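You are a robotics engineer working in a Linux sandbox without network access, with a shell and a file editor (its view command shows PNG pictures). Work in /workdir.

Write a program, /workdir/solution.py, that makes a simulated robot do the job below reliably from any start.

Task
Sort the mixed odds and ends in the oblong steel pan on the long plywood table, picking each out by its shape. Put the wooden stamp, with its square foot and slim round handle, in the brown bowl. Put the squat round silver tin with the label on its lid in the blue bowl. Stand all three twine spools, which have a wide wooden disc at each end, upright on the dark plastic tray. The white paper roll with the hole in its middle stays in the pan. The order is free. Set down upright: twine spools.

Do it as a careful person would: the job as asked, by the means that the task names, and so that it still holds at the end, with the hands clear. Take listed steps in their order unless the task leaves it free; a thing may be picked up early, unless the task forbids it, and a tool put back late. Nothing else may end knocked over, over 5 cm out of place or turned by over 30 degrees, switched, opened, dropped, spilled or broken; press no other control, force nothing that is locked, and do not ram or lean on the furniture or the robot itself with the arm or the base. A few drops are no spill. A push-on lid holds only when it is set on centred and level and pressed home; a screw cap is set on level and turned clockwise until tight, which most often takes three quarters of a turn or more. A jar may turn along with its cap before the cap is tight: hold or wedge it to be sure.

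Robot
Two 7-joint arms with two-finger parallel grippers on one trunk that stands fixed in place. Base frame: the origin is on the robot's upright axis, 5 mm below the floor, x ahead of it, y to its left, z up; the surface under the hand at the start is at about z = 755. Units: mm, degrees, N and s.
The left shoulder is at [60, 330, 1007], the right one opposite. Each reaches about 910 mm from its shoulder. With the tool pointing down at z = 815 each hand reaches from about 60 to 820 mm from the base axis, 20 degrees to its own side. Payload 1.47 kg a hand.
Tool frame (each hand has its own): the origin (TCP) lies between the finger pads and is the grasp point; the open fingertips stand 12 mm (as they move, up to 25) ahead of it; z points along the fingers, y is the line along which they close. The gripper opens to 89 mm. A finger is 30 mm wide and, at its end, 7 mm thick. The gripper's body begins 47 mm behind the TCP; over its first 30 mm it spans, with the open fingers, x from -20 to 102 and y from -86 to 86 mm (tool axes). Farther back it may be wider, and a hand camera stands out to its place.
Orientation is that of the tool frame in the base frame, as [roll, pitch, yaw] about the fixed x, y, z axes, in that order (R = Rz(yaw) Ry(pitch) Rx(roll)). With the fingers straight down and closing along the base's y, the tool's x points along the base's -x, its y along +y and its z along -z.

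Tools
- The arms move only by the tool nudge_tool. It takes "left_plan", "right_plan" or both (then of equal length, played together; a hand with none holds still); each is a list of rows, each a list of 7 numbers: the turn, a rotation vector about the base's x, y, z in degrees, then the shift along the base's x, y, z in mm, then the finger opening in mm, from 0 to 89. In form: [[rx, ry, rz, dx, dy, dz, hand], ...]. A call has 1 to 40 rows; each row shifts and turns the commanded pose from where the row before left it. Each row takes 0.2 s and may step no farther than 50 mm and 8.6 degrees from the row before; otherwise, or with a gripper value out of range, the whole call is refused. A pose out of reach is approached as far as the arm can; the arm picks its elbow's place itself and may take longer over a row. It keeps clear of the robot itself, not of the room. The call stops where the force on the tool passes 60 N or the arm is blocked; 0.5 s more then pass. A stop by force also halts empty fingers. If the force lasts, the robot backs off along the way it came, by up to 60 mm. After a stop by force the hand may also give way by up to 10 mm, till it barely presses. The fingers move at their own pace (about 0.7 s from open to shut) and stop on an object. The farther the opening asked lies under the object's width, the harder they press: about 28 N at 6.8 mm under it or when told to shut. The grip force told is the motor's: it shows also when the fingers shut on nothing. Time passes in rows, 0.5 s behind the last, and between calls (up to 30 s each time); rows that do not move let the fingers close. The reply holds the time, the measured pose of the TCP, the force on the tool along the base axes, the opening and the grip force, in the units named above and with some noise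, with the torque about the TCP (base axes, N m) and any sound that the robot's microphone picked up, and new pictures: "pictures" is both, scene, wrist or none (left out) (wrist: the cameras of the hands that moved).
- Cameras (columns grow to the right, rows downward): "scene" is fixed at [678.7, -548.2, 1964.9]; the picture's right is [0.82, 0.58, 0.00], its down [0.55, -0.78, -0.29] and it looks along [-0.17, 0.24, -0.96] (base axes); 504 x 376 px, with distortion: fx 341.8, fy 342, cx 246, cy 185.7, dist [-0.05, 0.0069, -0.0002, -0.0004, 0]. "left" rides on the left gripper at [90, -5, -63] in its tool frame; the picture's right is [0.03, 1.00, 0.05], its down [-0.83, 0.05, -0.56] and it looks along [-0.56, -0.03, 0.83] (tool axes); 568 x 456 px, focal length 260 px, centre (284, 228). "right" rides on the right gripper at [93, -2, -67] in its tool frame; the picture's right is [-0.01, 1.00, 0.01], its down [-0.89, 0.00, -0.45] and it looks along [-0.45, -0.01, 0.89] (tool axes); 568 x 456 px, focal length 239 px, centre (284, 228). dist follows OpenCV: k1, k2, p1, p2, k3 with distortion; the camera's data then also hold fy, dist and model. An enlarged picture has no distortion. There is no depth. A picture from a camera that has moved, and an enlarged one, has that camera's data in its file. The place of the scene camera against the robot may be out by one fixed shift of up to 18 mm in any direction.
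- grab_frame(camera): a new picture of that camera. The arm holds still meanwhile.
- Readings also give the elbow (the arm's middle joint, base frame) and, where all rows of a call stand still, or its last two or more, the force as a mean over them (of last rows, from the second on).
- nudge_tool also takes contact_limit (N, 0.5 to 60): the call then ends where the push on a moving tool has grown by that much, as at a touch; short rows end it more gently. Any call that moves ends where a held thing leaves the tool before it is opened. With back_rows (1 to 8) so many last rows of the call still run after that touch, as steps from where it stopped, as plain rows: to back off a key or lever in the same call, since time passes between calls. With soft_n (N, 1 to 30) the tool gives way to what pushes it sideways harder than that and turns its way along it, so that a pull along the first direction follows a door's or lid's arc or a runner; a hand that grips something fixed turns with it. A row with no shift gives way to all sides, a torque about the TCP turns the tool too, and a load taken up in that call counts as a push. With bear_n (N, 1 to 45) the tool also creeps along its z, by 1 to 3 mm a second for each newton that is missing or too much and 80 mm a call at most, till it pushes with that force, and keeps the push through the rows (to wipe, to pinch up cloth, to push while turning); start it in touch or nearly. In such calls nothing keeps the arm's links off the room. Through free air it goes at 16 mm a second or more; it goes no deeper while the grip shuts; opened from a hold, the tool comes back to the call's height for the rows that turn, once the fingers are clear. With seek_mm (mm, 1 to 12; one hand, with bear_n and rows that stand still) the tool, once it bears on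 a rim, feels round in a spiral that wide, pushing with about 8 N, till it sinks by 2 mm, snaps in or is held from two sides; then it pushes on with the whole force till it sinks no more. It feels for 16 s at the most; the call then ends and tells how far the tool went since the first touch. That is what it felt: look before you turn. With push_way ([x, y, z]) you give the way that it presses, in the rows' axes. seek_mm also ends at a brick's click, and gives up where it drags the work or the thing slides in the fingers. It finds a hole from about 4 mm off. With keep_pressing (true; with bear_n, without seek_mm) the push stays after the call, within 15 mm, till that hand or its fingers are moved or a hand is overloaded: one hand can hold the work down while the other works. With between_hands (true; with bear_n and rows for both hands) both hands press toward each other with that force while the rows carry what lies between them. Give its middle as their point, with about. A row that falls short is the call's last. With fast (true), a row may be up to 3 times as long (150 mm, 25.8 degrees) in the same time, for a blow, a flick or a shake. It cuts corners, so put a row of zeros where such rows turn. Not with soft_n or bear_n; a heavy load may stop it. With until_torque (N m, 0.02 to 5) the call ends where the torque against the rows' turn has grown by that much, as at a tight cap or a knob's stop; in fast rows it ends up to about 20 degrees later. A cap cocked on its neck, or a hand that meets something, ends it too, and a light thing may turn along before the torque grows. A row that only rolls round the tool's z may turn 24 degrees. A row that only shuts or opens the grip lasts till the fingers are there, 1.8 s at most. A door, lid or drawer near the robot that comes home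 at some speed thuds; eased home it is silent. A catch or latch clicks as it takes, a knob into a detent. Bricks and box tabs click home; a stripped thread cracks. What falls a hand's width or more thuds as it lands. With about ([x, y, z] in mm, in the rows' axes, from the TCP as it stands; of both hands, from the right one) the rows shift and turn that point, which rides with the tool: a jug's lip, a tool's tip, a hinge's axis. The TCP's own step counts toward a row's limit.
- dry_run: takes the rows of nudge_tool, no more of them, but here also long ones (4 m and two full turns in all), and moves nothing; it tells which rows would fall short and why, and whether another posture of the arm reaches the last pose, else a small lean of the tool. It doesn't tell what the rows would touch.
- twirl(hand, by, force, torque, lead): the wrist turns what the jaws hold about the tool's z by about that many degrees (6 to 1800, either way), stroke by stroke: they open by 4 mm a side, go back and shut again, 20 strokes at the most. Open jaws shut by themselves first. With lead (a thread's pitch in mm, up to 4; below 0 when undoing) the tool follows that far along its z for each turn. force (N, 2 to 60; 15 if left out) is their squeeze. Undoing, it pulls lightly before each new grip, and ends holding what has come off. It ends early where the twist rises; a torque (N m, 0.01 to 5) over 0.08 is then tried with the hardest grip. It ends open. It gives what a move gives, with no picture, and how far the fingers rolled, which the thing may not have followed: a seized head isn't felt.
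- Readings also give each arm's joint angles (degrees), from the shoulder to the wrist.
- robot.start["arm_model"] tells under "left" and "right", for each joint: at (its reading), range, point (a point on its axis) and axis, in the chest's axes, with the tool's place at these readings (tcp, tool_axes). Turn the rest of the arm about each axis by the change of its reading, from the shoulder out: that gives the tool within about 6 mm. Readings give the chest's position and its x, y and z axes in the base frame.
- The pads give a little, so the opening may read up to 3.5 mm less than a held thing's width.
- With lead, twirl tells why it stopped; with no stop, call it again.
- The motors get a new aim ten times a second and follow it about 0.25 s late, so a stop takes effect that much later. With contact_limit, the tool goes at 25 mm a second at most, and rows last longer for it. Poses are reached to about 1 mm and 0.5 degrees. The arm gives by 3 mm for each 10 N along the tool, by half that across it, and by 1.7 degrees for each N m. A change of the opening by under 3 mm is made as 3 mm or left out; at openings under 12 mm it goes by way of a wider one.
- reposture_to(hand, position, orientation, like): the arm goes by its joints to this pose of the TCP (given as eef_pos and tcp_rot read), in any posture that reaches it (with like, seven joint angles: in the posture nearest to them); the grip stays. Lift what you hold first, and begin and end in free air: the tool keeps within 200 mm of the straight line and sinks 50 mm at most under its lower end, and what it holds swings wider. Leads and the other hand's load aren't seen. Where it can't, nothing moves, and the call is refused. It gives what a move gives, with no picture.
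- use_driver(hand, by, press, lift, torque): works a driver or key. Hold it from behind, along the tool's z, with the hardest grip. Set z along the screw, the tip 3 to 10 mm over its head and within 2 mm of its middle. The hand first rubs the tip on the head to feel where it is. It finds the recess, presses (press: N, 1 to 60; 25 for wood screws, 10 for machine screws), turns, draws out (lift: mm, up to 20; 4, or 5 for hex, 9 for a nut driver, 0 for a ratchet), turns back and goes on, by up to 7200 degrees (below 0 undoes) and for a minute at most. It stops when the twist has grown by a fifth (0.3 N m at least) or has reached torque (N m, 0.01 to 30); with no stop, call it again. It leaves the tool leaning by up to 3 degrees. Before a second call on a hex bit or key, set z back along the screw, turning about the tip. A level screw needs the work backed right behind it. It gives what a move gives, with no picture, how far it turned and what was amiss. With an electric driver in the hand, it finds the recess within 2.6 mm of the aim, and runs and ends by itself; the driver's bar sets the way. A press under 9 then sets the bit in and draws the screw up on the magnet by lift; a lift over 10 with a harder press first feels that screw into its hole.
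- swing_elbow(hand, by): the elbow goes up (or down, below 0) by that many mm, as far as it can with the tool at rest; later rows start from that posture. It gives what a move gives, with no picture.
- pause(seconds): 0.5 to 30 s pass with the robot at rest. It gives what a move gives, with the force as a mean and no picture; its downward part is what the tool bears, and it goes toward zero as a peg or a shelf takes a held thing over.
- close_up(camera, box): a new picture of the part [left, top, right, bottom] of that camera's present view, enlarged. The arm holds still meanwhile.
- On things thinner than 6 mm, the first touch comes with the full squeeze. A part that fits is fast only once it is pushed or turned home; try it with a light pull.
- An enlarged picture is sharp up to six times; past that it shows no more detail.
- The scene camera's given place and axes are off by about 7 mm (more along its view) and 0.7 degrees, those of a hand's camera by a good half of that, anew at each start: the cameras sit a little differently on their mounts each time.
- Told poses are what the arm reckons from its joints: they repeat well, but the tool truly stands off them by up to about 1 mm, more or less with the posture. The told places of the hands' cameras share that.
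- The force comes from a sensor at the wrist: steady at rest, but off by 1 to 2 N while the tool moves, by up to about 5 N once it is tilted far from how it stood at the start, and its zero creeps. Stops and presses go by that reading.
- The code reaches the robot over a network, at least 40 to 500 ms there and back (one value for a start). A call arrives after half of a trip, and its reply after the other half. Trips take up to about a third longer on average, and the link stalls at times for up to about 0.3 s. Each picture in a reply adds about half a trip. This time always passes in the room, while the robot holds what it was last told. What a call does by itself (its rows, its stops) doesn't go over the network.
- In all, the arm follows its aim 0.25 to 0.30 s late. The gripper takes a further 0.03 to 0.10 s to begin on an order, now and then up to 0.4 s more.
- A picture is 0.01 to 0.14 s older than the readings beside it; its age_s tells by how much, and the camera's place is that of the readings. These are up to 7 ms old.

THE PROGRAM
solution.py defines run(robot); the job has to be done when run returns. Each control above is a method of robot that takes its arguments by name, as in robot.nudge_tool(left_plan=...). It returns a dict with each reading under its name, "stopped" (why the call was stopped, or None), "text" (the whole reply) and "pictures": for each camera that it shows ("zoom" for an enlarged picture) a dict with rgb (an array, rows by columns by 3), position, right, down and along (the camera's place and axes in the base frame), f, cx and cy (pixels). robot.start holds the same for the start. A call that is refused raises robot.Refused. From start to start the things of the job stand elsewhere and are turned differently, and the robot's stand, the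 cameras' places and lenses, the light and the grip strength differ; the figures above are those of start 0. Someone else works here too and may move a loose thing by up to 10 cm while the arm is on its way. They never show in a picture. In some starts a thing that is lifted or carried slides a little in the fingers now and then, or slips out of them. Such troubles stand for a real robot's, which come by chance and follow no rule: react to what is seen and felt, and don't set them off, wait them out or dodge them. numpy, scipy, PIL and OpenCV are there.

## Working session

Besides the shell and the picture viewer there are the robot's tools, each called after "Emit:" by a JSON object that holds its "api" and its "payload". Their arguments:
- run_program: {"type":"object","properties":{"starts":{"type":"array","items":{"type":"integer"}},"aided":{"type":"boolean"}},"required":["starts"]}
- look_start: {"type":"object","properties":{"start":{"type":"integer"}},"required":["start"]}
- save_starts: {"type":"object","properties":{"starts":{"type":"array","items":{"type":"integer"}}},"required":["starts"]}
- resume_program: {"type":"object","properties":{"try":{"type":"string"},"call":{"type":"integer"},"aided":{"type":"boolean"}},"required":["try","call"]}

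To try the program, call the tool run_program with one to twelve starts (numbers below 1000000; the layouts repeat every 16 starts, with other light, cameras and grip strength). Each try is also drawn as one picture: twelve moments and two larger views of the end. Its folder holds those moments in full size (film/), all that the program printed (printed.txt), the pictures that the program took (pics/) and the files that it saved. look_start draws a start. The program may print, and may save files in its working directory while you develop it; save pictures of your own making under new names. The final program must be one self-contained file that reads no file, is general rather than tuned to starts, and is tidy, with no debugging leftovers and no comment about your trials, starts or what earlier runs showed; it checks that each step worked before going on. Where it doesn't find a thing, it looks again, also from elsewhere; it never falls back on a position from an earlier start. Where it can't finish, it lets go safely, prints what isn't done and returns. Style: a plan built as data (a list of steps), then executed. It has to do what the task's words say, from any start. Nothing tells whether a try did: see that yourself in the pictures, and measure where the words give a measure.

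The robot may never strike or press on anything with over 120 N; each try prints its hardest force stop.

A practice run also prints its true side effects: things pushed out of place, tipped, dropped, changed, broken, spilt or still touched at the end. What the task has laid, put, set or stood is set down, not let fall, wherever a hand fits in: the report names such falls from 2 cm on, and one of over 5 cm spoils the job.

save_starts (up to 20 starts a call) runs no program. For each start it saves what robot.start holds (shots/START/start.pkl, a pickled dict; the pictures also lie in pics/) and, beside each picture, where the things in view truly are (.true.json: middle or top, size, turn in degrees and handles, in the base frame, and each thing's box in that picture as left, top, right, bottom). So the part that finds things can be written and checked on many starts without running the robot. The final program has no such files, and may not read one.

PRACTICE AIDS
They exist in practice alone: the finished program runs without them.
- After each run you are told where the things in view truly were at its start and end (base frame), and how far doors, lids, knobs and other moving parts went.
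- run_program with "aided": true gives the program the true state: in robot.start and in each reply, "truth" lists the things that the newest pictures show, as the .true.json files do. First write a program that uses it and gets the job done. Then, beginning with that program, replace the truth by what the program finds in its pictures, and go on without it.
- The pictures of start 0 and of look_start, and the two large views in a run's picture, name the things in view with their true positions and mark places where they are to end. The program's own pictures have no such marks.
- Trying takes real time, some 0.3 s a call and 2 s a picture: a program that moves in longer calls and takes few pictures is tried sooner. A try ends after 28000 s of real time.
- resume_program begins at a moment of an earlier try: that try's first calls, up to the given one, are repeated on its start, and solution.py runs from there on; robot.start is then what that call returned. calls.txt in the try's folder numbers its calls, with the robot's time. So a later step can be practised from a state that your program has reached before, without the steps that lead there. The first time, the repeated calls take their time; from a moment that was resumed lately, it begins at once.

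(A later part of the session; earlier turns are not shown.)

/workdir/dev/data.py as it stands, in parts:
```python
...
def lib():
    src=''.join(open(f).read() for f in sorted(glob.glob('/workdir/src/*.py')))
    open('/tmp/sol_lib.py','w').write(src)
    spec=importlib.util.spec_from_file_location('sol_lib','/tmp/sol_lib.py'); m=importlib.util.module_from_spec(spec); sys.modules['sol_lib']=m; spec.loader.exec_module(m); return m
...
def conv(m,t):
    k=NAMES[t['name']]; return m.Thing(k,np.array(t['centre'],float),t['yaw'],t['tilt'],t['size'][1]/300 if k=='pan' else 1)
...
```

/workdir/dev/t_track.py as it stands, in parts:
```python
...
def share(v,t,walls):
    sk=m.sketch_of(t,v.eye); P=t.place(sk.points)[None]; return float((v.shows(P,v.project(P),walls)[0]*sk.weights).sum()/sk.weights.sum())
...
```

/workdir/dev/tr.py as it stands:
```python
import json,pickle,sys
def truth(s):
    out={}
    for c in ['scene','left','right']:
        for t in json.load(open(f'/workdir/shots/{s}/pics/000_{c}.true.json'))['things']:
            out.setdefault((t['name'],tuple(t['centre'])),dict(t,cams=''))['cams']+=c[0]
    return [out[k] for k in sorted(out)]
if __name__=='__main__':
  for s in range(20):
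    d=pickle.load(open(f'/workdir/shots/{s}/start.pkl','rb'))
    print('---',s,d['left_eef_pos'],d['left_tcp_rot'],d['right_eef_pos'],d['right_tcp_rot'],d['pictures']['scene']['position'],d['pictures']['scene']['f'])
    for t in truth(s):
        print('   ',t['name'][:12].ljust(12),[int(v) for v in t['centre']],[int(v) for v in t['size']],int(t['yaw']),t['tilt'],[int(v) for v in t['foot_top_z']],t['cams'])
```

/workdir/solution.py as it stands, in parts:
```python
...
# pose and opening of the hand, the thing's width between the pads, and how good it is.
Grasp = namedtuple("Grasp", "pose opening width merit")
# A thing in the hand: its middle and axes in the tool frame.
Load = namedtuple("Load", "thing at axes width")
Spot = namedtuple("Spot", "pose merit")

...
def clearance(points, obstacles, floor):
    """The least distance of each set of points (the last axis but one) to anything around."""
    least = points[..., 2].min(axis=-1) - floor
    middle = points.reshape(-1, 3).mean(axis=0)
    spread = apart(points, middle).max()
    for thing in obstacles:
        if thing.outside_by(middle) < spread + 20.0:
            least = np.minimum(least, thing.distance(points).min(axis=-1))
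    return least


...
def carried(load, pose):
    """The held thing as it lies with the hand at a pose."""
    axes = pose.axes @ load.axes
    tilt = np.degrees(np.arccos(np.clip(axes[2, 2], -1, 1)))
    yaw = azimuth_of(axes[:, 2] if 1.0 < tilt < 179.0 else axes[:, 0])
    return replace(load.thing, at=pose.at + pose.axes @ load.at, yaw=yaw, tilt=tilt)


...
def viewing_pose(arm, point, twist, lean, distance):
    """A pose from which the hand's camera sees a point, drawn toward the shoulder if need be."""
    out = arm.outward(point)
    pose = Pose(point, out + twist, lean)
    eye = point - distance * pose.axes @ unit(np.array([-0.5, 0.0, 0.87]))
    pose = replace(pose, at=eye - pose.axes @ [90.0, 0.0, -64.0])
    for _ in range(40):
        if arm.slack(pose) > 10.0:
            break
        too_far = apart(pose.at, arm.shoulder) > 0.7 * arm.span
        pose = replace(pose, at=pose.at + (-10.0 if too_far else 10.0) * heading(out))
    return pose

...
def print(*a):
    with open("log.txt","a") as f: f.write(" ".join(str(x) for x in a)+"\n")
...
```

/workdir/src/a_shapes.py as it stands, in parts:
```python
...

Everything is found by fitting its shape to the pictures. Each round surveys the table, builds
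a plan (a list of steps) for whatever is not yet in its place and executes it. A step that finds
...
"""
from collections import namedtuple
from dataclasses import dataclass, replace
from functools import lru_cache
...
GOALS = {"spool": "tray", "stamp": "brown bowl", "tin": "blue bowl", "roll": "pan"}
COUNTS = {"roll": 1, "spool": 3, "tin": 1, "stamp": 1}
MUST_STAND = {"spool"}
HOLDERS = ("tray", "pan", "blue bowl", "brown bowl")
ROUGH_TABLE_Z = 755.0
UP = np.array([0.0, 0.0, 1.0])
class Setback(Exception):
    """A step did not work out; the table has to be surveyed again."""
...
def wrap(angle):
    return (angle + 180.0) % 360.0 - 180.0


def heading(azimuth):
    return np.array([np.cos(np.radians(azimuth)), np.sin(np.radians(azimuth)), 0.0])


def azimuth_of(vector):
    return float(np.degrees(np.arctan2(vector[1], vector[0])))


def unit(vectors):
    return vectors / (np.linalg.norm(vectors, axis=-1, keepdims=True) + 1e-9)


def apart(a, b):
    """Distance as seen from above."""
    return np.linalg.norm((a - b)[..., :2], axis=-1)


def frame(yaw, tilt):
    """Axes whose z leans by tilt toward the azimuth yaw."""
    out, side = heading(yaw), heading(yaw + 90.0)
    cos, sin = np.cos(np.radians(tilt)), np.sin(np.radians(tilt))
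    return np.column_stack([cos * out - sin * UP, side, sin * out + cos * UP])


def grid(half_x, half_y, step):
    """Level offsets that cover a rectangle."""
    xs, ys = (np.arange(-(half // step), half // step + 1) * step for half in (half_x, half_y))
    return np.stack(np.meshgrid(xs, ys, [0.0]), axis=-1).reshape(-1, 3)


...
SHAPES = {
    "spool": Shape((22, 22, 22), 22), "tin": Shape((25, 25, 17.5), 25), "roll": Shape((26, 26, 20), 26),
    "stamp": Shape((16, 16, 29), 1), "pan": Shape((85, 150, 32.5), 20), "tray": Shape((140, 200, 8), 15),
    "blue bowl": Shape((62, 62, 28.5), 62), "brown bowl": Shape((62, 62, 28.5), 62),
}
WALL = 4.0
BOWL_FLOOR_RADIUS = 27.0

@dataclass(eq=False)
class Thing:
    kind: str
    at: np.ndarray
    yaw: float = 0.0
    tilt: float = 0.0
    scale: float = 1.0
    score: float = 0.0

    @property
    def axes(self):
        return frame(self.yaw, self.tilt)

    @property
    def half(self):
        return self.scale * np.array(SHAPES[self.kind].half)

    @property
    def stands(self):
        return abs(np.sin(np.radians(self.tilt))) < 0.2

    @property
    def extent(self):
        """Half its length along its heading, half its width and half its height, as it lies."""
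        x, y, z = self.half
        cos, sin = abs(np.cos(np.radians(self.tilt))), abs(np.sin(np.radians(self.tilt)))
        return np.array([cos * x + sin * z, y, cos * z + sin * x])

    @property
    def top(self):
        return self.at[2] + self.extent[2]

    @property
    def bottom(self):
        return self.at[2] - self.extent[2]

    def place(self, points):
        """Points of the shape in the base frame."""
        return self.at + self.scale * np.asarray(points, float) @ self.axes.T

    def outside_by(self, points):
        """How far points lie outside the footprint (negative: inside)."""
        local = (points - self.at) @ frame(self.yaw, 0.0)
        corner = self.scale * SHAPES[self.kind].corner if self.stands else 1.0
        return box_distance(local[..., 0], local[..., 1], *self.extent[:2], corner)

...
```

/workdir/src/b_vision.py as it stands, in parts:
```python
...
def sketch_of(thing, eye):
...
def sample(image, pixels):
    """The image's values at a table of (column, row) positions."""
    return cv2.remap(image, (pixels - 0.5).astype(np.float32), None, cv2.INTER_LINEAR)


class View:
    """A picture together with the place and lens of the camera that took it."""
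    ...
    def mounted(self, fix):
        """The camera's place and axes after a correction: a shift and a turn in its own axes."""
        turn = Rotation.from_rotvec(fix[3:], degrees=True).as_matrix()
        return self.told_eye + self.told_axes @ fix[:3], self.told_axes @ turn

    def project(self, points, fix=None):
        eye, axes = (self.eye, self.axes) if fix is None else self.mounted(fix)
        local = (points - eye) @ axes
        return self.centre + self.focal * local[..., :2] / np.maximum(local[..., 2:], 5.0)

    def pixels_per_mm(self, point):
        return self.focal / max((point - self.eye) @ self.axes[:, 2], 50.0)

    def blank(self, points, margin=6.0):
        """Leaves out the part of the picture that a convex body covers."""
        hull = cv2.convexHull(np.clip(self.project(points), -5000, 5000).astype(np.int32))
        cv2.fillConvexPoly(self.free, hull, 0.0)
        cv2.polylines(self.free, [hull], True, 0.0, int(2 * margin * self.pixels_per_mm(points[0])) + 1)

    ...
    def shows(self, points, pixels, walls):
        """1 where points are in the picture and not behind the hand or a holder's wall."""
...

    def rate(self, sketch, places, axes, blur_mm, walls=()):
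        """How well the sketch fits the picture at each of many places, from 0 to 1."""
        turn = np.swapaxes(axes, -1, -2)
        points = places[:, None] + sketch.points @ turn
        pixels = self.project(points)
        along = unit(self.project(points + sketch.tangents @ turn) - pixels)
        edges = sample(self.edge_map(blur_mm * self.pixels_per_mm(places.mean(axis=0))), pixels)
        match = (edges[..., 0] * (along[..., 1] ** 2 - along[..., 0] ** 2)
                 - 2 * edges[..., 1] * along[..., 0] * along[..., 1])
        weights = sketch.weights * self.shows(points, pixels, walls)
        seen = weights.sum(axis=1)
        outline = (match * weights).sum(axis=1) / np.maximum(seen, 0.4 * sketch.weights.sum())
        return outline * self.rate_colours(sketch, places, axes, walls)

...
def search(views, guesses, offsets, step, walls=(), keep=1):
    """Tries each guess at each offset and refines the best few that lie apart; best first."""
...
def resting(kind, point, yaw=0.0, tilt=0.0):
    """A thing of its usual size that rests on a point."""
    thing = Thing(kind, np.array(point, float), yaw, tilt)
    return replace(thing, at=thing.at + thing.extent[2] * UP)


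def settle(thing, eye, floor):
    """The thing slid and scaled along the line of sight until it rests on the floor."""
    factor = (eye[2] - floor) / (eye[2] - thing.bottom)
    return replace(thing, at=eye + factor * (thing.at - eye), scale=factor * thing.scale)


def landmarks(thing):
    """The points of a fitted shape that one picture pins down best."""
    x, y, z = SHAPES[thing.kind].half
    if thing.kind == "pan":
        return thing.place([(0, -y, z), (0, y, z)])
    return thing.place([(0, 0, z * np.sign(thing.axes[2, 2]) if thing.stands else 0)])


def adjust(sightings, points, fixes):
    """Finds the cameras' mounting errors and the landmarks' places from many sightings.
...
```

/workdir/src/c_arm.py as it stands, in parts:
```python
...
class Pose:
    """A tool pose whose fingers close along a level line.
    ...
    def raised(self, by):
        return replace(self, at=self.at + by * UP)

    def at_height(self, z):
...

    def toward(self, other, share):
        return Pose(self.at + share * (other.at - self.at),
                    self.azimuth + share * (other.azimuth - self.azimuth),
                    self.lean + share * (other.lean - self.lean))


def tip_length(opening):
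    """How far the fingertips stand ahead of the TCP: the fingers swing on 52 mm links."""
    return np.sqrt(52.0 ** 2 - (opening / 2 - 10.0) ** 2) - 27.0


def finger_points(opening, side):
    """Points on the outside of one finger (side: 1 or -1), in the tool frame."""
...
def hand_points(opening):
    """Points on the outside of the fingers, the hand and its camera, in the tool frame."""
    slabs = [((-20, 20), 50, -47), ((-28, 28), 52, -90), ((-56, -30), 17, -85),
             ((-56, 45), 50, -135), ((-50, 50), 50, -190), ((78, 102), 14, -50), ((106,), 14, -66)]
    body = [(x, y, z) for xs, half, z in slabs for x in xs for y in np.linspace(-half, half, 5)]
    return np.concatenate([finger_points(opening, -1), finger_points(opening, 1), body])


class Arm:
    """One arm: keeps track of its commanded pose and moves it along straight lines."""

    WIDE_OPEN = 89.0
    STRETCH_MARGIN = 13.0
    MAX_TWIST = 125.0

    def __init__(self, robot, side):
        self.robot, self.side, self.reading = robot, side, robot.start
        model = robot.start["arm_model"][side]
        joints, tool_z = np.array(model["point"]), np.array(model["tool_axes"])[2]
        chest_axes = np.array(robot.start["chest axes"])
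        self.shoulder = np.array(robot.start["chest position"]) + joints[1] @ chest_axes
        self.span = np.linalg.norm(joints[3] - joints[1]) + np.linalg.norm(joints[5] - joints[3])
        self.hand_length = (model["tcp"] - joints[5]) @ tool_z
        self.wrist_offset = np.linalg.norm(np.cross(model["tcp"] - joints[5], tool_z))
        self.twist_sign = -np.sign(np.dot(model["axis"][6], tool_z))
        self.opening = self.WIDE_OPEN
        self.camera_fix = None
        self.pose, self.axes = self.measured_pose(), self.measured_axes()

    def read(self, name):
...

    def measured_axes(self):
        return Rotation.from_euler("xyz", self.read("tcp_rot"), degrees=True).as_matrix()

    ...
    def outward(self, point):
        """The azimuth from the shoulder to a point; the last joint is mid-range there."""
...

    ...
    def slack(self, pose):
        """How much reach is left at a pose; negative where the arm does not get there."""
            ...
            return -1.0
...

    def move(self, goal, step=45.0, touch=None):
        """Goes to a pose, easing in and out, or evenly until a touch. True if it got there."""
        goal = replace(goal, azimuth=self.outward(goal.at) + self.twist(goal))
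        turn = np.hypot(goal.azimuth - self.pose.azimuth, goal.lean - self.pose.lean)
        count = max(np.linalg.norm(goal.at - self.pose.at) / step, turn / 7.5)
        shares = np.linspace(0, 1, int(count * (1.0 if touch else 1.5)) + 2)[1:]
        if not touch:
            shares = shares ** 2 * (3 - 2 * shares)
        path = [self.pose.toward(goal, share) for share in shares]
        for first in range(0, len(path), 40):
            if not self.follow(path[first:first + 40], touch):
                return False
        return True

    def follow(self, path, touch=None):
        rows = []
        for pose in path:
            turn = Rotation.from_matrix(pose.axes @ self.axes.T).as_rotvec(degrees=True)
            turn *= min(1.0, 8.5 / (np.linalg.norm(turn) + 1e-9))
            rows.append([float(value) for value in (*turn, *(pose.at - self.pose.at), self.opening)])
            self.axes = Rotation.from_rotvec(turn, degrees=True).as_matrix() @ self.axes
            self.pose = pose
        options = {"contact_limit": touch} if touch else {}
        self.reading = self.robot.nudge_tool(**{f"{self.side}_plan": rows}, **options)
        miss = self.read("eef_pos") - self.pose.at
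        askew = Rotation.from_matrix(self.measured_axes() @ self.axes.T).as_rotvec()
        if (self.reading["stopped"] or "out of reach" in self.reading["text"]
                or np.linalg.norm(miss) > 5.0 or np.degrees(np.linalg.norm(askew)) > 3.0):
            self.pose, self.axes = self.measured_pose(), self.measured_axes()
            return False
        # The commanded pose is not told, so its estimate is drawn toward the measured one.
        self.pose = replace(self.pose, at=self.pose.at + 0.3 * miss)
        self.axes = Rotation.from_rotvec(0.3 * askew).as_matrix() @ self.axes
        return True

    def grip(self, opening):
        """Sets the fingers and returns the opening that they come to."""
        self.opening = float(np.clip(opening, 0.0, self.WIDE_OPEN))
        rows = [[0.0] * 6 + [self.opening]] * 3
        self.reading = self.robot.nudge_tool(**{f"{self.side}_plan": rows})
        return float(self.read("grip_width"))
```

```bash
cd /workdir && cp solution.py dev/aided_solution_v1.py && python3 - <<'E'
s=open('src/c_arm.py').read()
a=s.index('    def toward(self'); b=s.index('def tip_length')
s=s[:a].rstrip()+'\n\n\n'+s[b:]
s=s.replace('''    """Points on the outside of the fingers, the hand and its camera, in the tool frame."""
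    slabs = [((-20, 20), 50, -47), ((-28, 28), 52, -90), ((-56, -30), 17, -85),
             ((-56, 45), 50, -135), ((-50, 50), 50, -190), ((78, 102), 14, -50), ((106,), 14, -66)]
''','''    """Points on the outside of the fingers, the hand, its camera and the wrist, in the tool frame."""
    # Each slab: where its edges lie along x, half its width along y, and its z.
    slabs = [((-20, 20), 50, -47), ((-28, 28), 52, -90), ((-56, -30), 17, -85), ((-56, 45), 50, -135),
             ((-50, 50), 50, -190), ((78, 102), 14, -50), ((106,), 14, -66),
             ((-108,), 55, -215), ((-122,), 55, -250)]
''')
a=s.index('    def move(self'); b=s.index('        miss = self.read("eef_pos")')
s=s[:a]+'''    def polar(self, pose):
        """A pose as direction and distance from the shoulder, height, azimuth and lean."""
        return np.array([self.outward(pose.at), apart(pose.at, self.shoulder), pose.at[2],
                         pose.azimuth, pose.lean])

    def pose_at(self, direction, distance, z, azimuth, lean):
        return Pose(self.shoulder + distance * heading(direction), azimuth, lean).at_height(z)

    def move(self, goal, step=45.0, touch=None):
        """Goes to a pose, easing in and out, or evenly until a touch. True if it got there."""
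        start = self.polar(self.pose)
        way = self.polar(replace(goal, azimuth=self.outward(goal.at) + self.twist(goal))) - start
        arc = np.radians(way[0]) * (start[1] + max(way[1], 0.0))
        count = max(np.linalg.norm([arc, *way[1:3]]) / step, np.linalg.norm(way[3:]) / 7.5)
        shares = np.linspace(0, 1, int(count * (1.0 if touch else 1.5)) + 2)[1:]
        if not touch:
            shares = shares ** 2 * (3 - 2 * shares)
        path = [self.pose_at(*(start + share * way)) for share in shares]
        return all(self.follow(path[first:first + 40], touch) for first in range(0, len(path), 40))

    def follow(self, path, touch):
        rows, at, axes = [], self.pose.at, self.axes
        for pose in path:
            turn = Rotation.from_matrix(pose.axes @ axes.T).as_rotvec(degrees=True)
            turn *= min(1.0, 8.5 / (np.linalg.norm(turn) + 1e-9))
            rows.append([float(value) for value in (*turn, *(pose.at - at), self.opening)])
            at, axes = pose.at, Rotation.from_rotvec(turn, degrees=True).as_matrix() @ axes
        options = {"contact_limit": touch} if touch else {}
        self.reading = self.robot.nudge_tool(**{f"{self.side}_plan": rows}, **options)
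        self.pose, self.axes = path[-1], axes
'''+s[b:]
s=s.replace("        self.camera_fix = None\n","").replace("moves it along straight lines.","moves it in arcs round the shoulder.")
s=s.replace('''        return float(self.read("grip_width"))
''','''        return self.width
''').replace('''    def measured_axes(self):''','''    @property
    def width(self):
        return float(self.read("grip_width"))

    def measured_axes(self):''')
open('src/c_arm.py','w').write(s)

s=open('src/b_vision.py').read()
s=s.replace('''    def rate(self, sketch''','''    def share_shown(self, thing, walls=()):
        """How much of a thing's outline is in sight."""
        sketch = sketch_of(thing, self.eye)
        points = thing.place(sketch.points)[None]
        return np.average(self.shows(points, self.project(points), walls)[0], weights=sketch.weights)

    def colour_share(self, colour, points):
        """For each row of points, the share of those in sight that have a colour."""
        pixels = self.project(points)
        shown = sample(self.free, pixels)
        return (sample(self.colours[colour], pixels) * shown).sum(axis=1) / (shown.sum(axis=1) + 1e-6)

    def rate(self, sketch''')
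a=s.index('def settle('); b=s.index('def landmarks')
s=s[:a]+'''def track(view, thing, reach, walls=()):
    """The thing's best fit within reach of where it was; its score is 0 if there is none."""
    step = min(reach / 3.0, thing.half.min() / 8.0)
    found = search([view], [thing], grid(reach, reach, step), step, walls)
    return found[0] if found else replace(thing, score=0.0)


'''+s[b:]
open('src/b_vision.py','w').write(s)

s=open('src/a_shapes.py').read()
s=s.rstrip()+'''


@dataclass
class Table:
    """What is known of the table: its height, what stands on it, and points where it is bare."""
    z: float
    holders: dict = field(default_factory=dict)
    things: list = field(default_factory=list)
    bare: np.ndarray = None

    @property
    def walls(self):
        """The holders that are high enough to hide a thing."""
        return [holder for holder in self.holders.values() if holder.kind != "tray"]

    def obstacles(self, but=None):
        return [thing for thing in (*self.holders.values(), *self.things) if thing is not but]

    def floor_of(self, holder):
        return np.append(holder.at[:2], self.z + WALL)

    def in_place(self, thing):
        holder = self.holders.get(GOALS[thing.kind])
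        return (holder is not None and holder.outside_by(thing.at) < -thing.half.min()
                and (thing.stands or thing.kind not in MUST_STAND))

    def misplaced(self):
        return [thing for thing in self.things if not self.in_place(thing)]

    def unseen(self):
        """The kinds of all that belongs to the job and has not been found."""
        found = Counter(thing.kind for thing in self.obstacles())
        return list((Counter(HOLDERS) + Counter(COUNTS) - found).elements())

'''
s=s.replace("from collections import namedtuple","from collections import Counter, namedtuple").replace("import dataclass, replace","import dataclass, field, replace")
open('src/a_shapes.py','w').write(s)
E
cat > src/d_plan.py <<'E'

# ---------------------------------------------------------------- choosing grasps and places

# Where the pads take a thing, its width there, and how far past that point the tips may go.
Hold = namedtuple("Hold", "point azimuth width depths")
Grasp = namedtuple("Grasp", "pose opening width merit")
# A thing in the hand: its middle and axes in the tool frame.
Load = namedtuple("Load", "thing at axes width")
Spot = namedtuple("Spot", "pose merit")
Step = namedtuple("Step", "action route")

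ACTIONS = ("approach", "reach_in", "take", "carry", "set_down", "let_go")
LEANS = (0, 8, 16, 24, 32, 40, 48)
BACKWARD_LEANS = (-34, -28, -22, -16)
STEEPEST_LEAN = 62
LIFT = 90.0
# For a standing thing: how far under its top the pads take it, its width there, and the depths.
TOP_HOLDS = {"spool": (2, 44, (22, 17, 12)), "tin": (5, 50, (13, 9)),
             "stamp": (1, 25, (20, 15)), "roll": (8, 52, (14, 9))}
# For a lying thing: where along its axis the pads take it, from the one end and from the other.
SIDE_HOLDS = {"spool": (20, -20), "tin": (0, 0), "stamp": (-19, -19), "roll": (0, 0)}


@dataclass
class Route:
    """How an arm takes a thing to a holder, or to the bare table if holder is None."""
    arm: Arm
    thing: Thing
    holder: Thing
    grasp: Grasp
    spot: Spot

    @property
    def merit(self):
        return self.grasp.merit + self.spot.merit

    @property
    def load(self):
        return load_of(self.thing, self.grasp)


def load_of(thing, grasp):
    pose = grasp.pose
    return Load(thing, (thing.at - pose.at) @ pose.axes, pose.axes.T @ thing.axes, grasp.width)


def carried(load, pose):
    """The held thing as it lies with the hand at a pose."""
    axes = pose.axes @ load.axes
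    tilt = round(np.degrees(np.arccos(np.clip(axes[2, 2], -1, 1))))
    yaw = azimuth_of(axes[:, 2] if tilt % 180 else axes[:, 0])
    return replace(load.thing, at=pose.at + pose.axes @ load.at, yaw=yaw, tilt=tilt)


def clearance(points, obstacles, floor):
    """The least distance of each set of points (the last axis but one) to anything around."""
    least = points[..., 2].min(axis=-1) - floor
    middle = points.reshape(-1, 3).mean(axis=0)
    spread = apart(points, middle).max()
    for thing in obstacles:
        if thing.outside_by(middle) < spread + 20.0:
            least = np.minimum(least, thing.distance(points).min(axis=-1))
    return least


def reaches(arm, pose):
    return min(arm.slack(pose), arm.slack(pose.raised(LIFT + 10.0))) >= 0


def posture_cost(arm, pose):
    twist = arm.twist(pose) * (1.0 + (pose.lean / 50.0) ** 2)
    return abs(pose.lean) / 20.0 + (twist / 130.0) ** 2 + max(0.0, 25.0 - arm.slack(pose)) / 15.0


def holds_of(thing):
    """The ways to take a thing; of a lying one, the first two go across its axis."""
    if thing.stands:
        under, width, depths = TOP_HOLDS[thing.kind]
        point = thing.at + (thing.extent[2] - under) * UP
        return [Hold(point, azimuth, width * thing.scale, depths) for azimuth in range(0, 360, 6)]
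    across = [Hold(thing.place([0, 0, along]), thing.yaw + turn, 2 * thing.half[1], (12, 8, 4))
              for along, turn in zip(SIDE_HOLDS[thing.kind], (0, 180))]
    return across + [Hold(thing.at, thing.yaw + turn, 2 * thing.half[2], (8, 4, 0)) for turn in (-90, 90)]


def best_grasp(arm, thing, holds, lean, table, failed):
    """The grasp that keeps the hand farthest from all else, and is unlike those that failed."""
    width, depths = holds[0].width, holds[0].depths
    obstacles, best = table.obstacles(thing), None
    for point, azimuth, width, depths in holds:
        pose = Pose(point, azimuth, lean)
        if not reaches(arm, pose):
            continue
        depth, shift, gap = np.array(list(product(depths, (0, -3, 3, -6, 6), (3, 4.5, 6, 9)))).T
        offsets = np.column_stack([shift, 0 * shift, depth - tip_length(width)])
        hands = np.array([hand_points(round(opening)) for opening in width + 2 * gap])
        points = point + (hands + offsets[:, None]) @ pose.axes.T
        low = points[..., 2].min(axis=0) < table.z + LIFT
        margins = np.minimum(clearance(points[:, low], obstacles, thing.bottom), gap)
        merits = (np.interp(margins, (0, 0.01, 3, 5, 9), (-99, 0, 6, 8.5, 10))
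                  - 0.25 * (depths[0] - depth) - 0.05 * shift ** 2)
        k = int(merits.argmax())
        pose = replace(pose, at=point + pose.axes @ offsets[k])
        repeats = sum(apart(other.at, pose.at) < 15 and abs(wrap(other.azimuth - azimuth)) < 15
                      for other in failed)
        merit = merits[k] - posture_cost(arm, pose) - 2.0 * repeats
        if margins[k] > 0.01 and (best is None or merit > best.merit):
            best = Grasp(pose, width + 2 * gap[k], width, merit)
    return best


def free_points(arm, holder, thing, table):
    """Points where a thing can go, in a holder or on the bare table, each with a cost."""
    if holder and holder.kind.endswith("bowl"):
        return [(table.floor_of(holder), 0.0)]
    points = table.floor_of(holder) + grid(*holder.half[:2], 10.0) @ holder.axes.T if holder else table.bare
    room = np.min([other.outside_by(points) * (-1 if other is holder else 1)
                   for other in table.obstacles(thing)], axis=0)
    distance = apart(points, arm.shoulder)
    if holder:
        costs = np.maximum(0, 65 - room) / 10.0
    else:
        costs = np.maximum(0, 140 - room) / 20.0 + abs(distance - 400) / 40.0 + apart(points, thing.at) / 300.0
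    order = [k for k in np.argsort(costs + distance / 60.0) if room[k] >= 45]
    return [(points[k], costs[k]) for k in order[:20] + order[20:500:20]]


def best_spot(arm, load, lean, holder, table):
    """Where and how to set a held thing down."""
    obstacles = [other for other in table.obstacles(load.thing)
                 if other is not holder or not holder.kind.endswith("bowl")]
    hand, best = hand_points(round(load.width + 16)), None
    for (point, cost), twist in product(free_points(arm, holder, load.thing, table), (0, -30, 30, -60, 60)):
        if best is not None and -cost - abs(lean) / 20.0 <= best.merit:
            continue
        pose = Pose(np.zeros(3), arm.outward(point) + twist, lean)
        held = carried(load, pose)
        pose = replace(pose, at=point + held.extent[2] * UP - held.at)
        merit = -cost - posture_cost(arm, pose)
        if reaches(arm, pose) and (best is None or merit > best.merit):
            room = clearance(pose.at + hand @ pose.axes.T, obstacles, table.z)
            merit -= max(0.0, 15.0 - room) / 5.0
            if room > 4.0 and (best is None or merit > best.merit):
                best = Spot(pose, merit)
    return best


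def best_route(arms, thing, holds, leans, holder, table, failed):
    """The best way to a holder, given pairs of leans for taking and for setting down; or None."""
    best = None
    for (lean, last_lean), arm in product(leans, arms):
        if best is not None and best.merit > 10.0 - (abs(lean) + abs(last_lean)) / 20.0:
            continue
        grasp = best_grasp(arm, thing, holds, lean, table, failed)
        spot = grasp and best_spot(arm, load_of(thing, grasp), last_lean, holder, table)
        if spot and (best is None or grasp.merit + spot.merit > best.merit):
            best = Route(arm, thing, holder, grasp, spot)
    return best


def route_for(arms, thing, table, failed):
    """The way to a thing's goal or, failing that, to the bare table, where it is easier to take."""
    goal, holds, level = table.holders[GOALS[thing.kind]], holds_of(thing), list(zip(LEANS, LEANS))
    ways = [(holds, level, goal), (holds, level, None)]
    if thing.kind in MUST_STAND and not thing.stands:
        ways[0] = (holds[:2], [(lean, min(lean + 90, STEEPEST_LEAN)) for lean in BACKWARD_LEANS], goal)
    return next(filter(None, (best_route(arms, thing, *way, table, failed) for way in ways)), None)


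def build_plan(arms, table, failed):
    """The steps for all that is not in its place: what nothing hems in goes first, the hardest ahead."""
    plan = []
    waiting = [thing for thing in table.misplaced() if GOALS[thing.kind] in table.holders]
    while waiting:
        cleared = replace(table, things=[thing for thing in table.things if thing not in waiting])
        routes = list(filter(None, (route_for(arms, thing, table, failed) for thing in waiting)))
        if not routes:
            break
        losses = [route_for(arms, route.thing, cleared, failed).merit - 0.9 * route.merit for route in routes]
        route = routes[int(np.argmin(losses))]
        plan += [Step(action, route) for action in ACTIONS]
        waiting.remove(route.thing)
        others = [thing for thing in table.things if thing is not route.thing]
        table = replace(table, things=others + [carried(route.load, route.spot.pose)])
    return plan


def viewing_pose(arm, point, twist, lean, distance):
    """A pose from which the hand's camera sees a point, drawn toward the shoulder if need be."""
    out = arm.outward(point)
    pose = Pose(point, out + twist, lean)
    eye = point - distance * pose.axes @ unit(np.array([-0.5, 0.0, 0.87]))
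    pose = replace(pose, at=eye - pose.axes @ [90.0, 0.0, -64.0])
    for _ in range(40):
        if arm.slack(pose) > 10.0:
            break
        too_far = apart(pose.at, arm.shoulder) > 0.7 * arm.span
        pose = replace(pose, at=pose.at + (-10.0 if too_far else 10.0) * heading(out))
    return pose

E
sed -i '/^    width, depths = holds\[0\].width, holds\[0\].depths$/d' src/d_plan.py
cat > src/e_survey.py <<'E'

# ---------------------------------------------------------------- surveying the table

FOUND, STILL_THERE = 0.45, 0.33
# Twist, lean and distance of the views of the pan from which a hand's camera is calibrated.
CALIBRATION_VIEWS = ((-85, 5, 270), (0, 32, 290), (0, 0, 230), (85, 5, 270))
WORK_MIDDLE, WORK_HALF = np.array([650.0, 0.0, 0.0]), (500, 950)
# The (yaw, tilt) pairs in which a thing may rest.
ON_ITS_SIDE = [(yaw, 90) for yaw in range(0, 180, 15)]
STANCES = {"spool": [(0, 0)] + ON_ITS_SIDE, "roll": [(0, 0)] + ON_ITS_SIDE,
           "tin": [(0, 0), (0, 180)] + ON_ITS_SIDE,
           "stamp": [(yaw, 0) for yaw in (0, 30, 60)] + [(yaw, 94) for yaw in range(0, 360, 15)]}


def holder_candidates(view, kind, z):
    """The places in a wide view that look most like a holder, the best first."""
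    yaws = [0] if kind.endswith("bowl") else range(0, 180, 10)
    step = SHAPES[kind].half[0] / 6.5
    guesses = [resting(kind, WORK_MIDDLE + z * UP, yaw) for yaw in yaws]
    return search([view], guesses, grid(*WORK_HALF, step), step, keep=3)


def thing_candidates(view, floor, offsets, walls):
    """Fits of every kind of thing, standing and lying, on a piece of floor."""
    found = []
    for kind, standing in product(COUNTS, (True, False)):
        guesses = [resting(kind, floor, *stance) for stance in STANCES[kind]]
        guesses = [guess for guess in guesses if guess.stands == standing]
        found += search([view], guesses, offsets, 3.5, walls, keep=COUNTS[kind] + standing)
    return found


def choose_things(candidates):
    """The best fits that do not overlap, and no more of a kind than the job has."""
    chosen = []
    for thing in sorted(candidates, key=lambda thing: -thing.score):
        overlaps = any(other.outside_by(thing.at) < 0.5 * thing.half.min() for other in chosen)
        wanted = sum(other.kind == thing.kind for other in chosen) < COUNTS[thing.kind]
        if thing.score > FOUND and wanted and not overlaps:
            chosen.append(thing)
    return chosen


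def changed_points(before, after, table):
    """The points of the once bare table where two views from one place differ most."""
    ratio = np.log((after.rgb + 20.0) / (before.rgb + 20.0))
    change = np.abs(cv2.GaussianBlur(ratio - np.median(ratio, axis=(0, 1)), (0, 0), 1.0)).max(axis=2)
    points = WORK_MIDDLE + table.z * UP + grid(*WORK_HALF, 10.0)
    pixels = after.project(points[None] + 20.0 * UP)
    was_wood = sample(cv2.blur(before.colours["twine"], (9, 9)), pixels)[0] > 0.5
    amounts = sample(cv2.GaussianBlur(change, (0, 0), 3.0), pixels)[0] * was_wood
    for holder in table.holders.values():
        amounts[holder.outside_by(points) < 10.0] = 0.0
    peaks = []
    while amounts.max() > 0.05 and len(peaks) < 4:
        peaks.append(points[amounts.argmax()])
        amounts[apart(points, peaks[-1]) < 70.0] = 0.0
    return peaks


class Surveyor:
    """Takes the pictures and finds out from them what stands where."""

    def __init__(self, robot, arms):
        self.robot, self.arms = robot, {arm.side: arm for arm in arms}
        self.fixes = {camera: np.zeros(6) for camera in ("scene", *self.arms)}
        self.table_z, self.calibrated = ROUGH_TABLE_Z, False
        self.first_overview = None

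    def look(self, camera, box=None):
        if box is None:
            picture = self.robot.grab_frame(camera=camera)["pictures"][camera]
        else:
            picture = self.robot.close_up(camera=camera, box=[float(edge) for edge in box])["pictures"]["zoom"]
        view = View(camera, picture, self.fixes[camera])
        if camera in self.arms:
            arm = self.arms[camera]
            for side in (-1, 1):
                view.blank(arm.pose.at + finger_points(arm.width, side) @ arm.axes.T, 1.5)
        return view

    def close_up(self, view, point, radius):
        """A new, enlarged view of what lies round a point; None if that is not in the view."""
        size, middle = np.array(view.free.shape[::-1]), view.project(point)
        if np.any(middle < 0) or np.any(middle > size):
            return None
        half = radius * view.pixels_per_mm(point)
        return self.look(view.camera, [*np.maximum(middle - half, 0), *np.minimum(middle + half, size)])

    def overviews(self):
        """Wide views of the table: from above with the arms in two places, then from each hand."""
        height, width = self.robot.start["pictures"]["scene"]["rgb"].shape[:2]
        for swing in (Arm.PARKED, Arm.PARKED + 25):
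            for arm in self.arms.values():
                arm.park(swing)
            # Asked for as an enlargement, the picture comes without distortion.
            yield self.look("scene", [0, 0, width, height])
        for arm in self.arms.values():
            for direction in arm.outer_side * np.array([40, -5, -50]):
                arm.move(arm.pose_at(direction, 470.0, self.table_z + 330.0, direction, 35.0))
                yield self.look(arm.side)
            arm.park()

    def find_holder(self, overview, kind):
        """A holder and a close view of it, or None."""
        for guess in holder_candidates(overview, kind, self.table_z):
            view = self.close_up(overview, guess.at, np.hypot(*guess.half[:2]) + 25.0)
            holder = view and track(view, guess, 12.0)
            if holder and holder.score > FOUND:
                return holder, view
        return None

    def survey(self):
        """Looks, from one place after another, until all that belongs to the job is found."""
        table, candidates = Table(self.table_z), []
        for overview in self.overviews():
            self.first_overview = self.first_overview or overview
            for holder, view in filter(None, (self.find_holder(overview, kind) for kind in HOLDERS)):
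                table.holders.setdefault(holder.kind, holder)
                offsets = grid(*holder.half[:2], 3.5) @ holder.axes.T
                offsets = offsets[holder.outside_by(holder.at + offsets) < -10.0]
                candidates += thing_candidates(view, table.floor_of(holder), offsets, [holder])
            if table.bare is None:
                points = WORK_MIDDLE + table.z * UP + grid(*WORK_HALF, 30.0)
                table.bare = points[overview.colour_share("wood", points[:, None] + grid(80, 80, 20.0)) > 0.97]
            if overview.camera == "scene":
                for point in changed_points(self.first_overview, overview, table):
                    view = self.close_up(overview, point, 110.0)
                    candidates += thing_candidates(view, point, grid(45, 45, 3.5), table.walls) if view else []
            table.things = choose_things(candidates)
            if not table.unseen():
                break
        for arm in self.arms.values():
            arm.park()
        return table

    def calibrate(self, table):
        """Finds how the cameras really sit, and the table's height, from many views of the pan."""
        pan = table.holders.get("pan")
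        if pan is None:
            raise Setback("the pan is not in sight")
        views = [self.close_up(self.first_overview, pan.at, 200.0)]
        for arm in self.arms.values():
            for viewpoint in CALIBRATION_VIEWS:
                arm.move(viewing_pose(arm, pan.at, *viewpoint))
                views.append(self.look(arm.side))
            arm.park()
        things = [thing for thing in table.things if thing.stands and pan.outside_by(thing.at) < 0]
        self.fixes, self.table_z = fit_cameras(list(filter(None, views)), pan, things, self.fixes)
        self.calibrated = True


def fit_cameras(views, pan, things, fixes):
    """The cameras' fixes and the table's height that make all views of the pan agree."""
    marks = [pan] + things
    numbers = [[0, 1]] + [[k + 2] for k in range(len(things))]
    for reach in (60.0, 9.0):
        sightings = []
        for view in views:
            view.eye, view.axes = view.mounted(fixes[view.camera])
            seen = track(view, marks[0], reach)
            shift = seen.at - marks[0].at
            fits = [seen] + [track(view, replace(thing, at=thing.at + shift), 12.0, [seen]) for thing in marks[1:]]
            sightings += [(view, which, view.project(landmarks(fit)))
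                          for fit, which in zip(fits, numbers) if fit.score > FOUND]
        counts = Counter(view.camera for view, _, _ in sightings)
        if min(counts["left"], counts["right"]) < 8:
            raise Setback("the hands' cameras show too little of the pan")
        found, points, miss = adjust(sightings, np.concatenate([landmarks(mark) for mark in marks]), fixes)
        fixes = {**fixes, **found}
        marks = [replace(mark, at=mark.at + (points[which] - landmarks(mark)).mean(axis=0))
                 for mark, which in zip(marks, numbers)]
    if miss > 0.8:
        raise Setback("the views of the pan do not agree")
    floors = [thing.top - 2 * SHAPES[thing.kind].half[2] for thing in marks[1:]]
    return fixes, float(np.median(floors)) - WALL

E
cat > src/f_job.py <<'E'

# ---------------------------------------------------------------- doing the job

class Job:
    """Surveys, plans and executes until all is in its place. Each action checks its own result."""

    ROUNDS = 12

    def __init__(self, robot):
        self.robot = robot
        self.arms = [Arm(robot, "left"), Arm(robot, "right")]
        self.surveyor = Surveyor(robot, self.arms)
        self.table = Table(ROUGH_TABLE_Z)
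        self.failed_grasps = []

    def run(self):
        for rounds_left in range(self.ROUNDS, -1, -1):
            try:
                self.table = self.surveyor.survey()
                if not self.surveyor.calibrated:
                    self.surveyor.calibrate(self.table)
                    continue
                plan = build_plan(self.arms, self.table, self.failed_grasps)
                if not plan or not rounds_left:
                    break
                self.execute(plan)
            except (Setback, self.robot.Refused) as trouble:
                print(f"Starting afresh: {trouble}")
        self.report()

    def execute(self, plan):
        for step in plan:
            try:
                getattr(self, step.action)(step.route)
            except (Setback, self.robot.Refused):
                self.failed_grasps.append(step.route.grasp.pose)
                self.withdraw(step)
                raise

    def report(self):
        undone = [f"a {kind} was not found" for kind in self.table.unseen()]
        undone += [f"a {thing.kind} is not where it belongs ({GOALS[thing.kind]})"
                   for thing in self.table.misplaced()]
        print("Not done: " + "; ".join(undone) if undone else "Done: all things are seen in their places.")

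    # The actions of a plan.

    def approach(self, route):
        """Hovers over the thing, and fits the grasp to what the hand's own camera shows."""
        arm, thing, pose = route.arm, route.thing, route.grasp.pose
        for other in self.arms:
            if other is not arm:
                other.park()
        arm.opening = route.grasp.opening
        self.go(arm, pose.raised(LIFT))
        view = self.surveyor.look(arm.side)
        for other in self.table.obstacles():
            if other.kind != "tray" and other.outside_by(thing.at) < 70.0:
                seen = self.confirm(view, other, 8.0)
                if other.kind not in HOLDERS:
                    other.at, other.yaw = seen.at, seen.yaw
        holds = [hold for hold in holds_of(thing) if abs(wrap(hold.azimuth - pose.azimuth)) < 25.0]
        grasp = best_grasp(arm, thing, holds, pose.lean, self.table, self.failed_grasps)
        if grasp is None:
            raise Setback(f"there is no room for the fingers round the {thing.kind}")
        route.grasp = grasp

    def reach_in(self, route):
        """Lowers the open fingers round the thing, in two stages with a look after each."""
        arm, pose = route.arm, route.grasp.pose
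        arm.opening = route.grasp.opening
        self.go(arm, pose.raised(LIFT - 15.0))
        for height in (35.0, 0.0):
            self.go(arm, pose.raised(height), 5.0, touch=4.0)
            self.confirm(self.surveyor.look(arm.side), route.thing, 6.0)

    def take(self, route):
        arm, grasp = route.arm, route.grasp
        arm.grip(0.0)
        if not self.holds(route):
            raise Setback(f"the fingers did not close on the {route.thing.kind}")
        self.haul(route, grasp.pose.raised(LIFT))

    def carry(self, route):
        """Brings the thing to just short of its spot, from where the hand's camera sees that."""
        for _ in range(3):
            self.choose_spot(route)
            pose = route.spot.pose.raised(LIFT)
            self.haul(route, replace(pose, at=pose.at - 55.0 * heading(pose.azimuth)))
            if self.spot_is_as_planned(route):
                return
        raise Setback(f"the place for the {route.thing.kind} is not as it was")

    def set_down(self, route):
        """Lowers the thing until it touches the floor of its holder."""
        arm = route.arm
        for _ in range(3):
            self.choose_spot(route)
            pose = route.spot.pose
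            self.haul(route, pose.raised(LIFT))
            touched = not arm.move(pose.raised(62.0), 5.0, touch=4.0)
            if not touched and self.holds(route) and self.spot_is_as_planned(route):
                touched = not (arm.move(pose.raised(20.0), 5.0, touch=4.0)
                               and arm.move(pose.raised(-20.0), 2.5, touch=3.0))
                if touched and arm.pose.at[2] < pose.at[2] + 24.0 and self.spot_is_as_planned(route):
                    return
            self.haul(route, arm.pose.at_height(pose.at[2] + LIFT))
            self.carry(route)
        raise Setback(f"the {route.thing.kind} does not come to rest where it should")

    def let_go(self, route):
        arm, thing, width = route.arm, route.thing, route.grasp.width
        in_bowl = route.holder and route.holder.kind.endswith("bowl")
        arm.grip(np.clip(2 * BOWL_FLOOR_RADIUS, width + 7.0, width + 16.0) if in_bowl else width + 16.0)
        self.go(arm, route.spot.pose.raised(LIFT + 5.0), 30.0)
        laid = carried(route.load, route.spot.pose)
        if route.holder and thing.kind in MUST_STAND:
            laid = resting(thing.kind, [*laid.at[:2], self.table.z + WALL])
        seen = self.confirm(self.surveyor.look(arm.side), laid, 15.0)
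        thing.at, thing.yaw, thing.tilt = seen.at, seen.yaw, seen.tilt

    # What the actions share.

    def go(self, arm, pose, step=45.0, touch=None):
        if not arm.move(pose, step, touch):
            raise Setback(f"the {arm.side} hand was stopped on its way")

    def holds(self, route):
        return abs(route.arm.width - route.grasp.width) < 9.0

    def haul(self, route, pose):
        """Moves with the thing in the hand."""
        arrived = route.arm.move(pose, 30.0)
        if not self.holds(route):
            raise Setback(f"the {route.thing.kind} slipped out of the fingers")
        if not arrived:
            raise Setback(f"the hand was stopped while it carried the {route.thing.kind}")

    def confirm(self, view, thing, tolerance):
        """The thing as the view shows it, which has to be near where it was. Hidden, it is trusted."""
        walls = () if thing.kind in HOLDERS else self.table.walls
        if view.share_shown(thing, walls) < 0.55:
            return thing
        seen = track(view, thing, tolerance, walls)
        if seen.score < STILL_THERE or apart(seen.at, thing.at) > tolerance:
            raise Setback(f"the {thing.kind} is not where it was expected")
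        return seen

    def choose_spot(self, route):
        spot = best_spot(route.arm, route.load, route.spot.pose.lean, route.holder, self.table)
        if spot is None:
            raise Setback(f"no place for the {route.thing.kind} is within reach")
        route.spot = spot

    def spot_is_as_planned(self, route):
        """Looks past the held thing at its place. A bowl is noted where it is seen."""
        arm, holder = route.arm, route.holder
        view = self.surveyor.look(arm.side)
        held = carried(route.load, arm.pose)
        outline = held.place(sketch_of(held, view.eye).points)
        view.blank(np.concatenate([outline, outline - 8.0 * UP]), 2.0)
        middle = np.append(carried(route.load, route.spot.pose).at[:2], self.table.z)
        if holder and holder.kind.endswith("bowl"):
            seen = track(view, holder, 120.0)
            if seen.score > FOUND:
                holder.at = seen.at
            return seen.score > FOUND and apart(holder.at, middle) < 8.0
        colour = "wood" if holder is None else "dark" if holder.kind == "tray" else "silver"
        return view.colour_share(colour, middle + grid(30, 30, 5.0)[None])[0] > 0.75

    def withdraw(self, step):
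        """After a setback: puts back what the hand still holds, lets go and rises."""
        route, arm, grasp = step.route, step.route.arm, step.route.grasp
        if arm.opening == 0.0:
            arm.grip(0.0)
            if self.holds(route):
                arm.move(arm.pose.at_height(max(arm.pose.at[2], grasp.pose.at[2] + LIFT)), 30.0)
                arm.move(grasp.pose.raised(LIFT), 30.0)
                arm.move(grasp.pose.raised(-10.0), 4.0, touch=4.0)
            arm.grip(grasp.opening)
        arm.park()


def run(robot):
    Job(robot).run()
E
python3 - <<'E'
s=open('/workdir/src/c_arm.py').read()
s=s.replace('''    MAX_TWIST = 125.0
''','''    MAX_TWIST = 125.0
    PARKED = 72.0
''').replace('''        self.opening = self.WIDE_OPEN
''','''        self.outer_side = np.sign(self.shoulder[1])
        self.opening = self.WIDE_OPEN
''')
s=s.rstrip()+'''

    def park(self, swing=PARKED):
        """Rises clear of the table and swings out to its own side, out of the scene camera's way."""
        direction = self.outer_side * swing
        goal = self.pose_at(direction, 380.0, self.shoulder[2] + 40.0, direction, 0.0)
        clear = ROUGH_TABLE_Z + 140.0
        if self.pose.at[2] < clear - 10.0:
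            self.move(self.pose.at_height(clear), 30.0)
        if np.linalg.norm(goal.at - self.pose.at) > 10.0:
            self.move(goal)

'''
open('/workdir/src/c_arm.py','w').write(s)
E
cat > dev/plantest.py <<'E'
from data import *
import time
m=lib()
from tr import truth
class R: pass
def setup(s):
    r=R(); r.start=pickle.load(open(f'/workdir/shots/{s}/start.pkl','rb'))
    arms=[m.Arm(r,'left'),m.Arm(r,'right')]; L=[conv(m,t) for t in truth(s)]
    H={t.kind:t for t in L if t.kind in m.HOLDERS}; table=m.Table(H['tray'].bottom,H,[t for t in L if t.kind not in m.HOLDERS])
    p=r.start['pictures']['scene']; v=m.View('scene',p,np.zeros(6)); P=m.WORK_MIDDLE+table.z*m.UP+m.grid(*m.WORK_HALF,30.)
    table.bare=P[v.colour_share('wood',P[:,None]+m.grid(80,80,20.))>0.97]
    return arms,table
def show(q):
    g=q.grasp; return f"{q.thing.kind[:3]} {q.arm.side[0]} L{g.pose.lean}{'' if q.spot.pose.lean==g.pose.lean else '>%d'%q.spot.pose.lean} g{(g.opening-g.width)/2:.1f} m{g.merit:.1f}/{q.spot.merit:.1f}{'' if q.holder else ' TABLE'}"
if __name__=='__main__':
  for s in range(16):
    arms,table=setup(s); t0=time.time(); plan=m.build_plan(arms,table,[])
    print(s,len(table.bare),' | '.join(show(p.route) for p in plan[::len(m.ACTIONS)]),round(time.time()-t0,1))
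E
cd dev && python3 plantest.py
```

```text
0 340 sta l L32 g9.0 m8.4/-2.0 | spo r L0 g6.0 m8.8/-0.0 | tin r L0 g9.0 m9.8/-0.0 | spo r L0 g9.0 m10.0/-0.0 | spo r L0 g9.0 m10.0/-0.0 2.4
1 394 spo r L16 g6.0 m8.0/-0.8 | spo r L16 g9.0 m9.2/-0.8 | tin l L8 g9.0 m9.0/-0.4 | sta r L0 g9.0 m10.0/-0.0 | spo r L16 g9.0 m9.2/-0.8 10.2
2 392 tin r L0 g6.0 m8.6/-0.0 | sta l L8 g9.0 m9.1/-0.5 | spo r L0 g9.0 m10.0/-0.0 | spo r L0 g9.0 m10.0/-0.0 | spo r L0 g9.0 m10.0/-0.0 2.0
3 457 spo r L8 g4.5 m3.8/-0.9 | sta l L0 g9.0 m10.0/-0.0 | spo l L16 g9.0 m9.2/-1.2 | spo l L16 g4.5 m5.9/-1.4 | tin r L8 g6.0 m8.1/-0.4 15.5
4 411 spo l L8 g9.0 m8.9/-0.4 | spo l L16 g9.0 m9.2/-1.4 | sta r L8 g9.0 m9.5/-0.4 | spo l L24 g9.0 m8.5/-1.8 | tin l L0 g9.0 m9.9/-0.0 5.2
5 628 tin l L8 g4.5 m6.7/-0.4 | spo l L0 g4.5 m7.3/-0.0 | spo l L0 g6.0 m8.0/-0.0 | spo l L0 g9.0 m10.0/-0.6 | sta r L0 g9.0 m10.0/-0.0 6.7
6 335 sta l L16 g9.0 m9.2/-0.8 | tin r L8 g9.0 m9.1/-0.4 | spo r L0 g9.0 m9.2/-0.0 | spo r L0 g9.0 m10.0/-0.0 | spo r L0 g9.0 m10.0/-0.0 1.9
7 630 tin l L0 g6.0 m5.3/-0.0 | spo l L8 g4.5 m6.7/-0.8 | spo l L24 g9.0 m8.5/-1.6 | spo r L24 g9.0 m7.6/-1.7 | sta r L0 g9.0 m10.0/-0.0 12.5
8 706 spo l L8 g4.5 m4.5/-0.4 | spo r L16 g4.5 m4.9/-0.8 | spo r L16 g4.5 m7.0/-0.9 | tin l L0 g4.5 m6.9/-0.0 | sta r L0 g9.0 m10.0/-0.0 12.0
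9 662 spo l L0 g9.0 m10.0/-0.0 | spo l L8 g4.5 m6.2/-0.4 | tin r L8 g6.0 m8.4/-0.4 | sta l L0 g6.0 m8.9/-0.0 | spo l L16 g9.0 m9.1/-0.8 9.7
10 550 spo l L0 g9.0 m10.0/-0.5 | spo l L0 g9.0 m10.0/-0.8 | spo l L8 g9.0 m9.6/-0.4 | tin l L0 g9.0 m9.5/-0.0 | sta r L0 g9.0 m10.0/-0.0 3.2
11 405 tin r L8 g4.5 m6.5/-0.4 | spo l L0 g6.0 m8.8/-0.0 | spo l L0 g9.0 m10.0/-0.6 | spo l L16 g9.0 m9.1/-0.8 | sta l L0 g9.0 m10.0/-0.0 5.6
12 510 spo l L0 g9.0 m9.2/-0.0 | spo l L8 g9.0 m9.6/-0.4 | spo l L16 g9.0 m8.9/-0.8 | tin l L0 g9.0 m10.0/-0.3 | sta l L0 g9.0 m10.0/-0.0 5.0
13 480 tin l L0 g6.0 m8.5/-0.0 | spo l L8 g9.0 m9.1/-0.4 | spo l L8 g9.0 m9.1/-0.4 | spo l L24 g9.0 m8.6/-1.2 | sta l L0 g9.0 m10.0/-0.0 5.7
14 412 tin l L8 g6.0 m8.1/-0.4 | spo l L8 g6.0 m8.5/-0.5 | spo l L16 g9.0 m8.4/-0.8 | sta l L0 g9.0 m10.0/-0.0 | spo l L24 g9.0 m8.8/-1.8 10.4
15 445 tin r L8 g9.0 m9.6/-0.4 | sta l L0 g9.0 m9.8/-0.0 | spo l L0 g9.0 m10.0/-0.0 | spo l L0 g9.0 m10.0/-0.3 | spo r L8 g9.0 m9.6/-0.9 4.4
```

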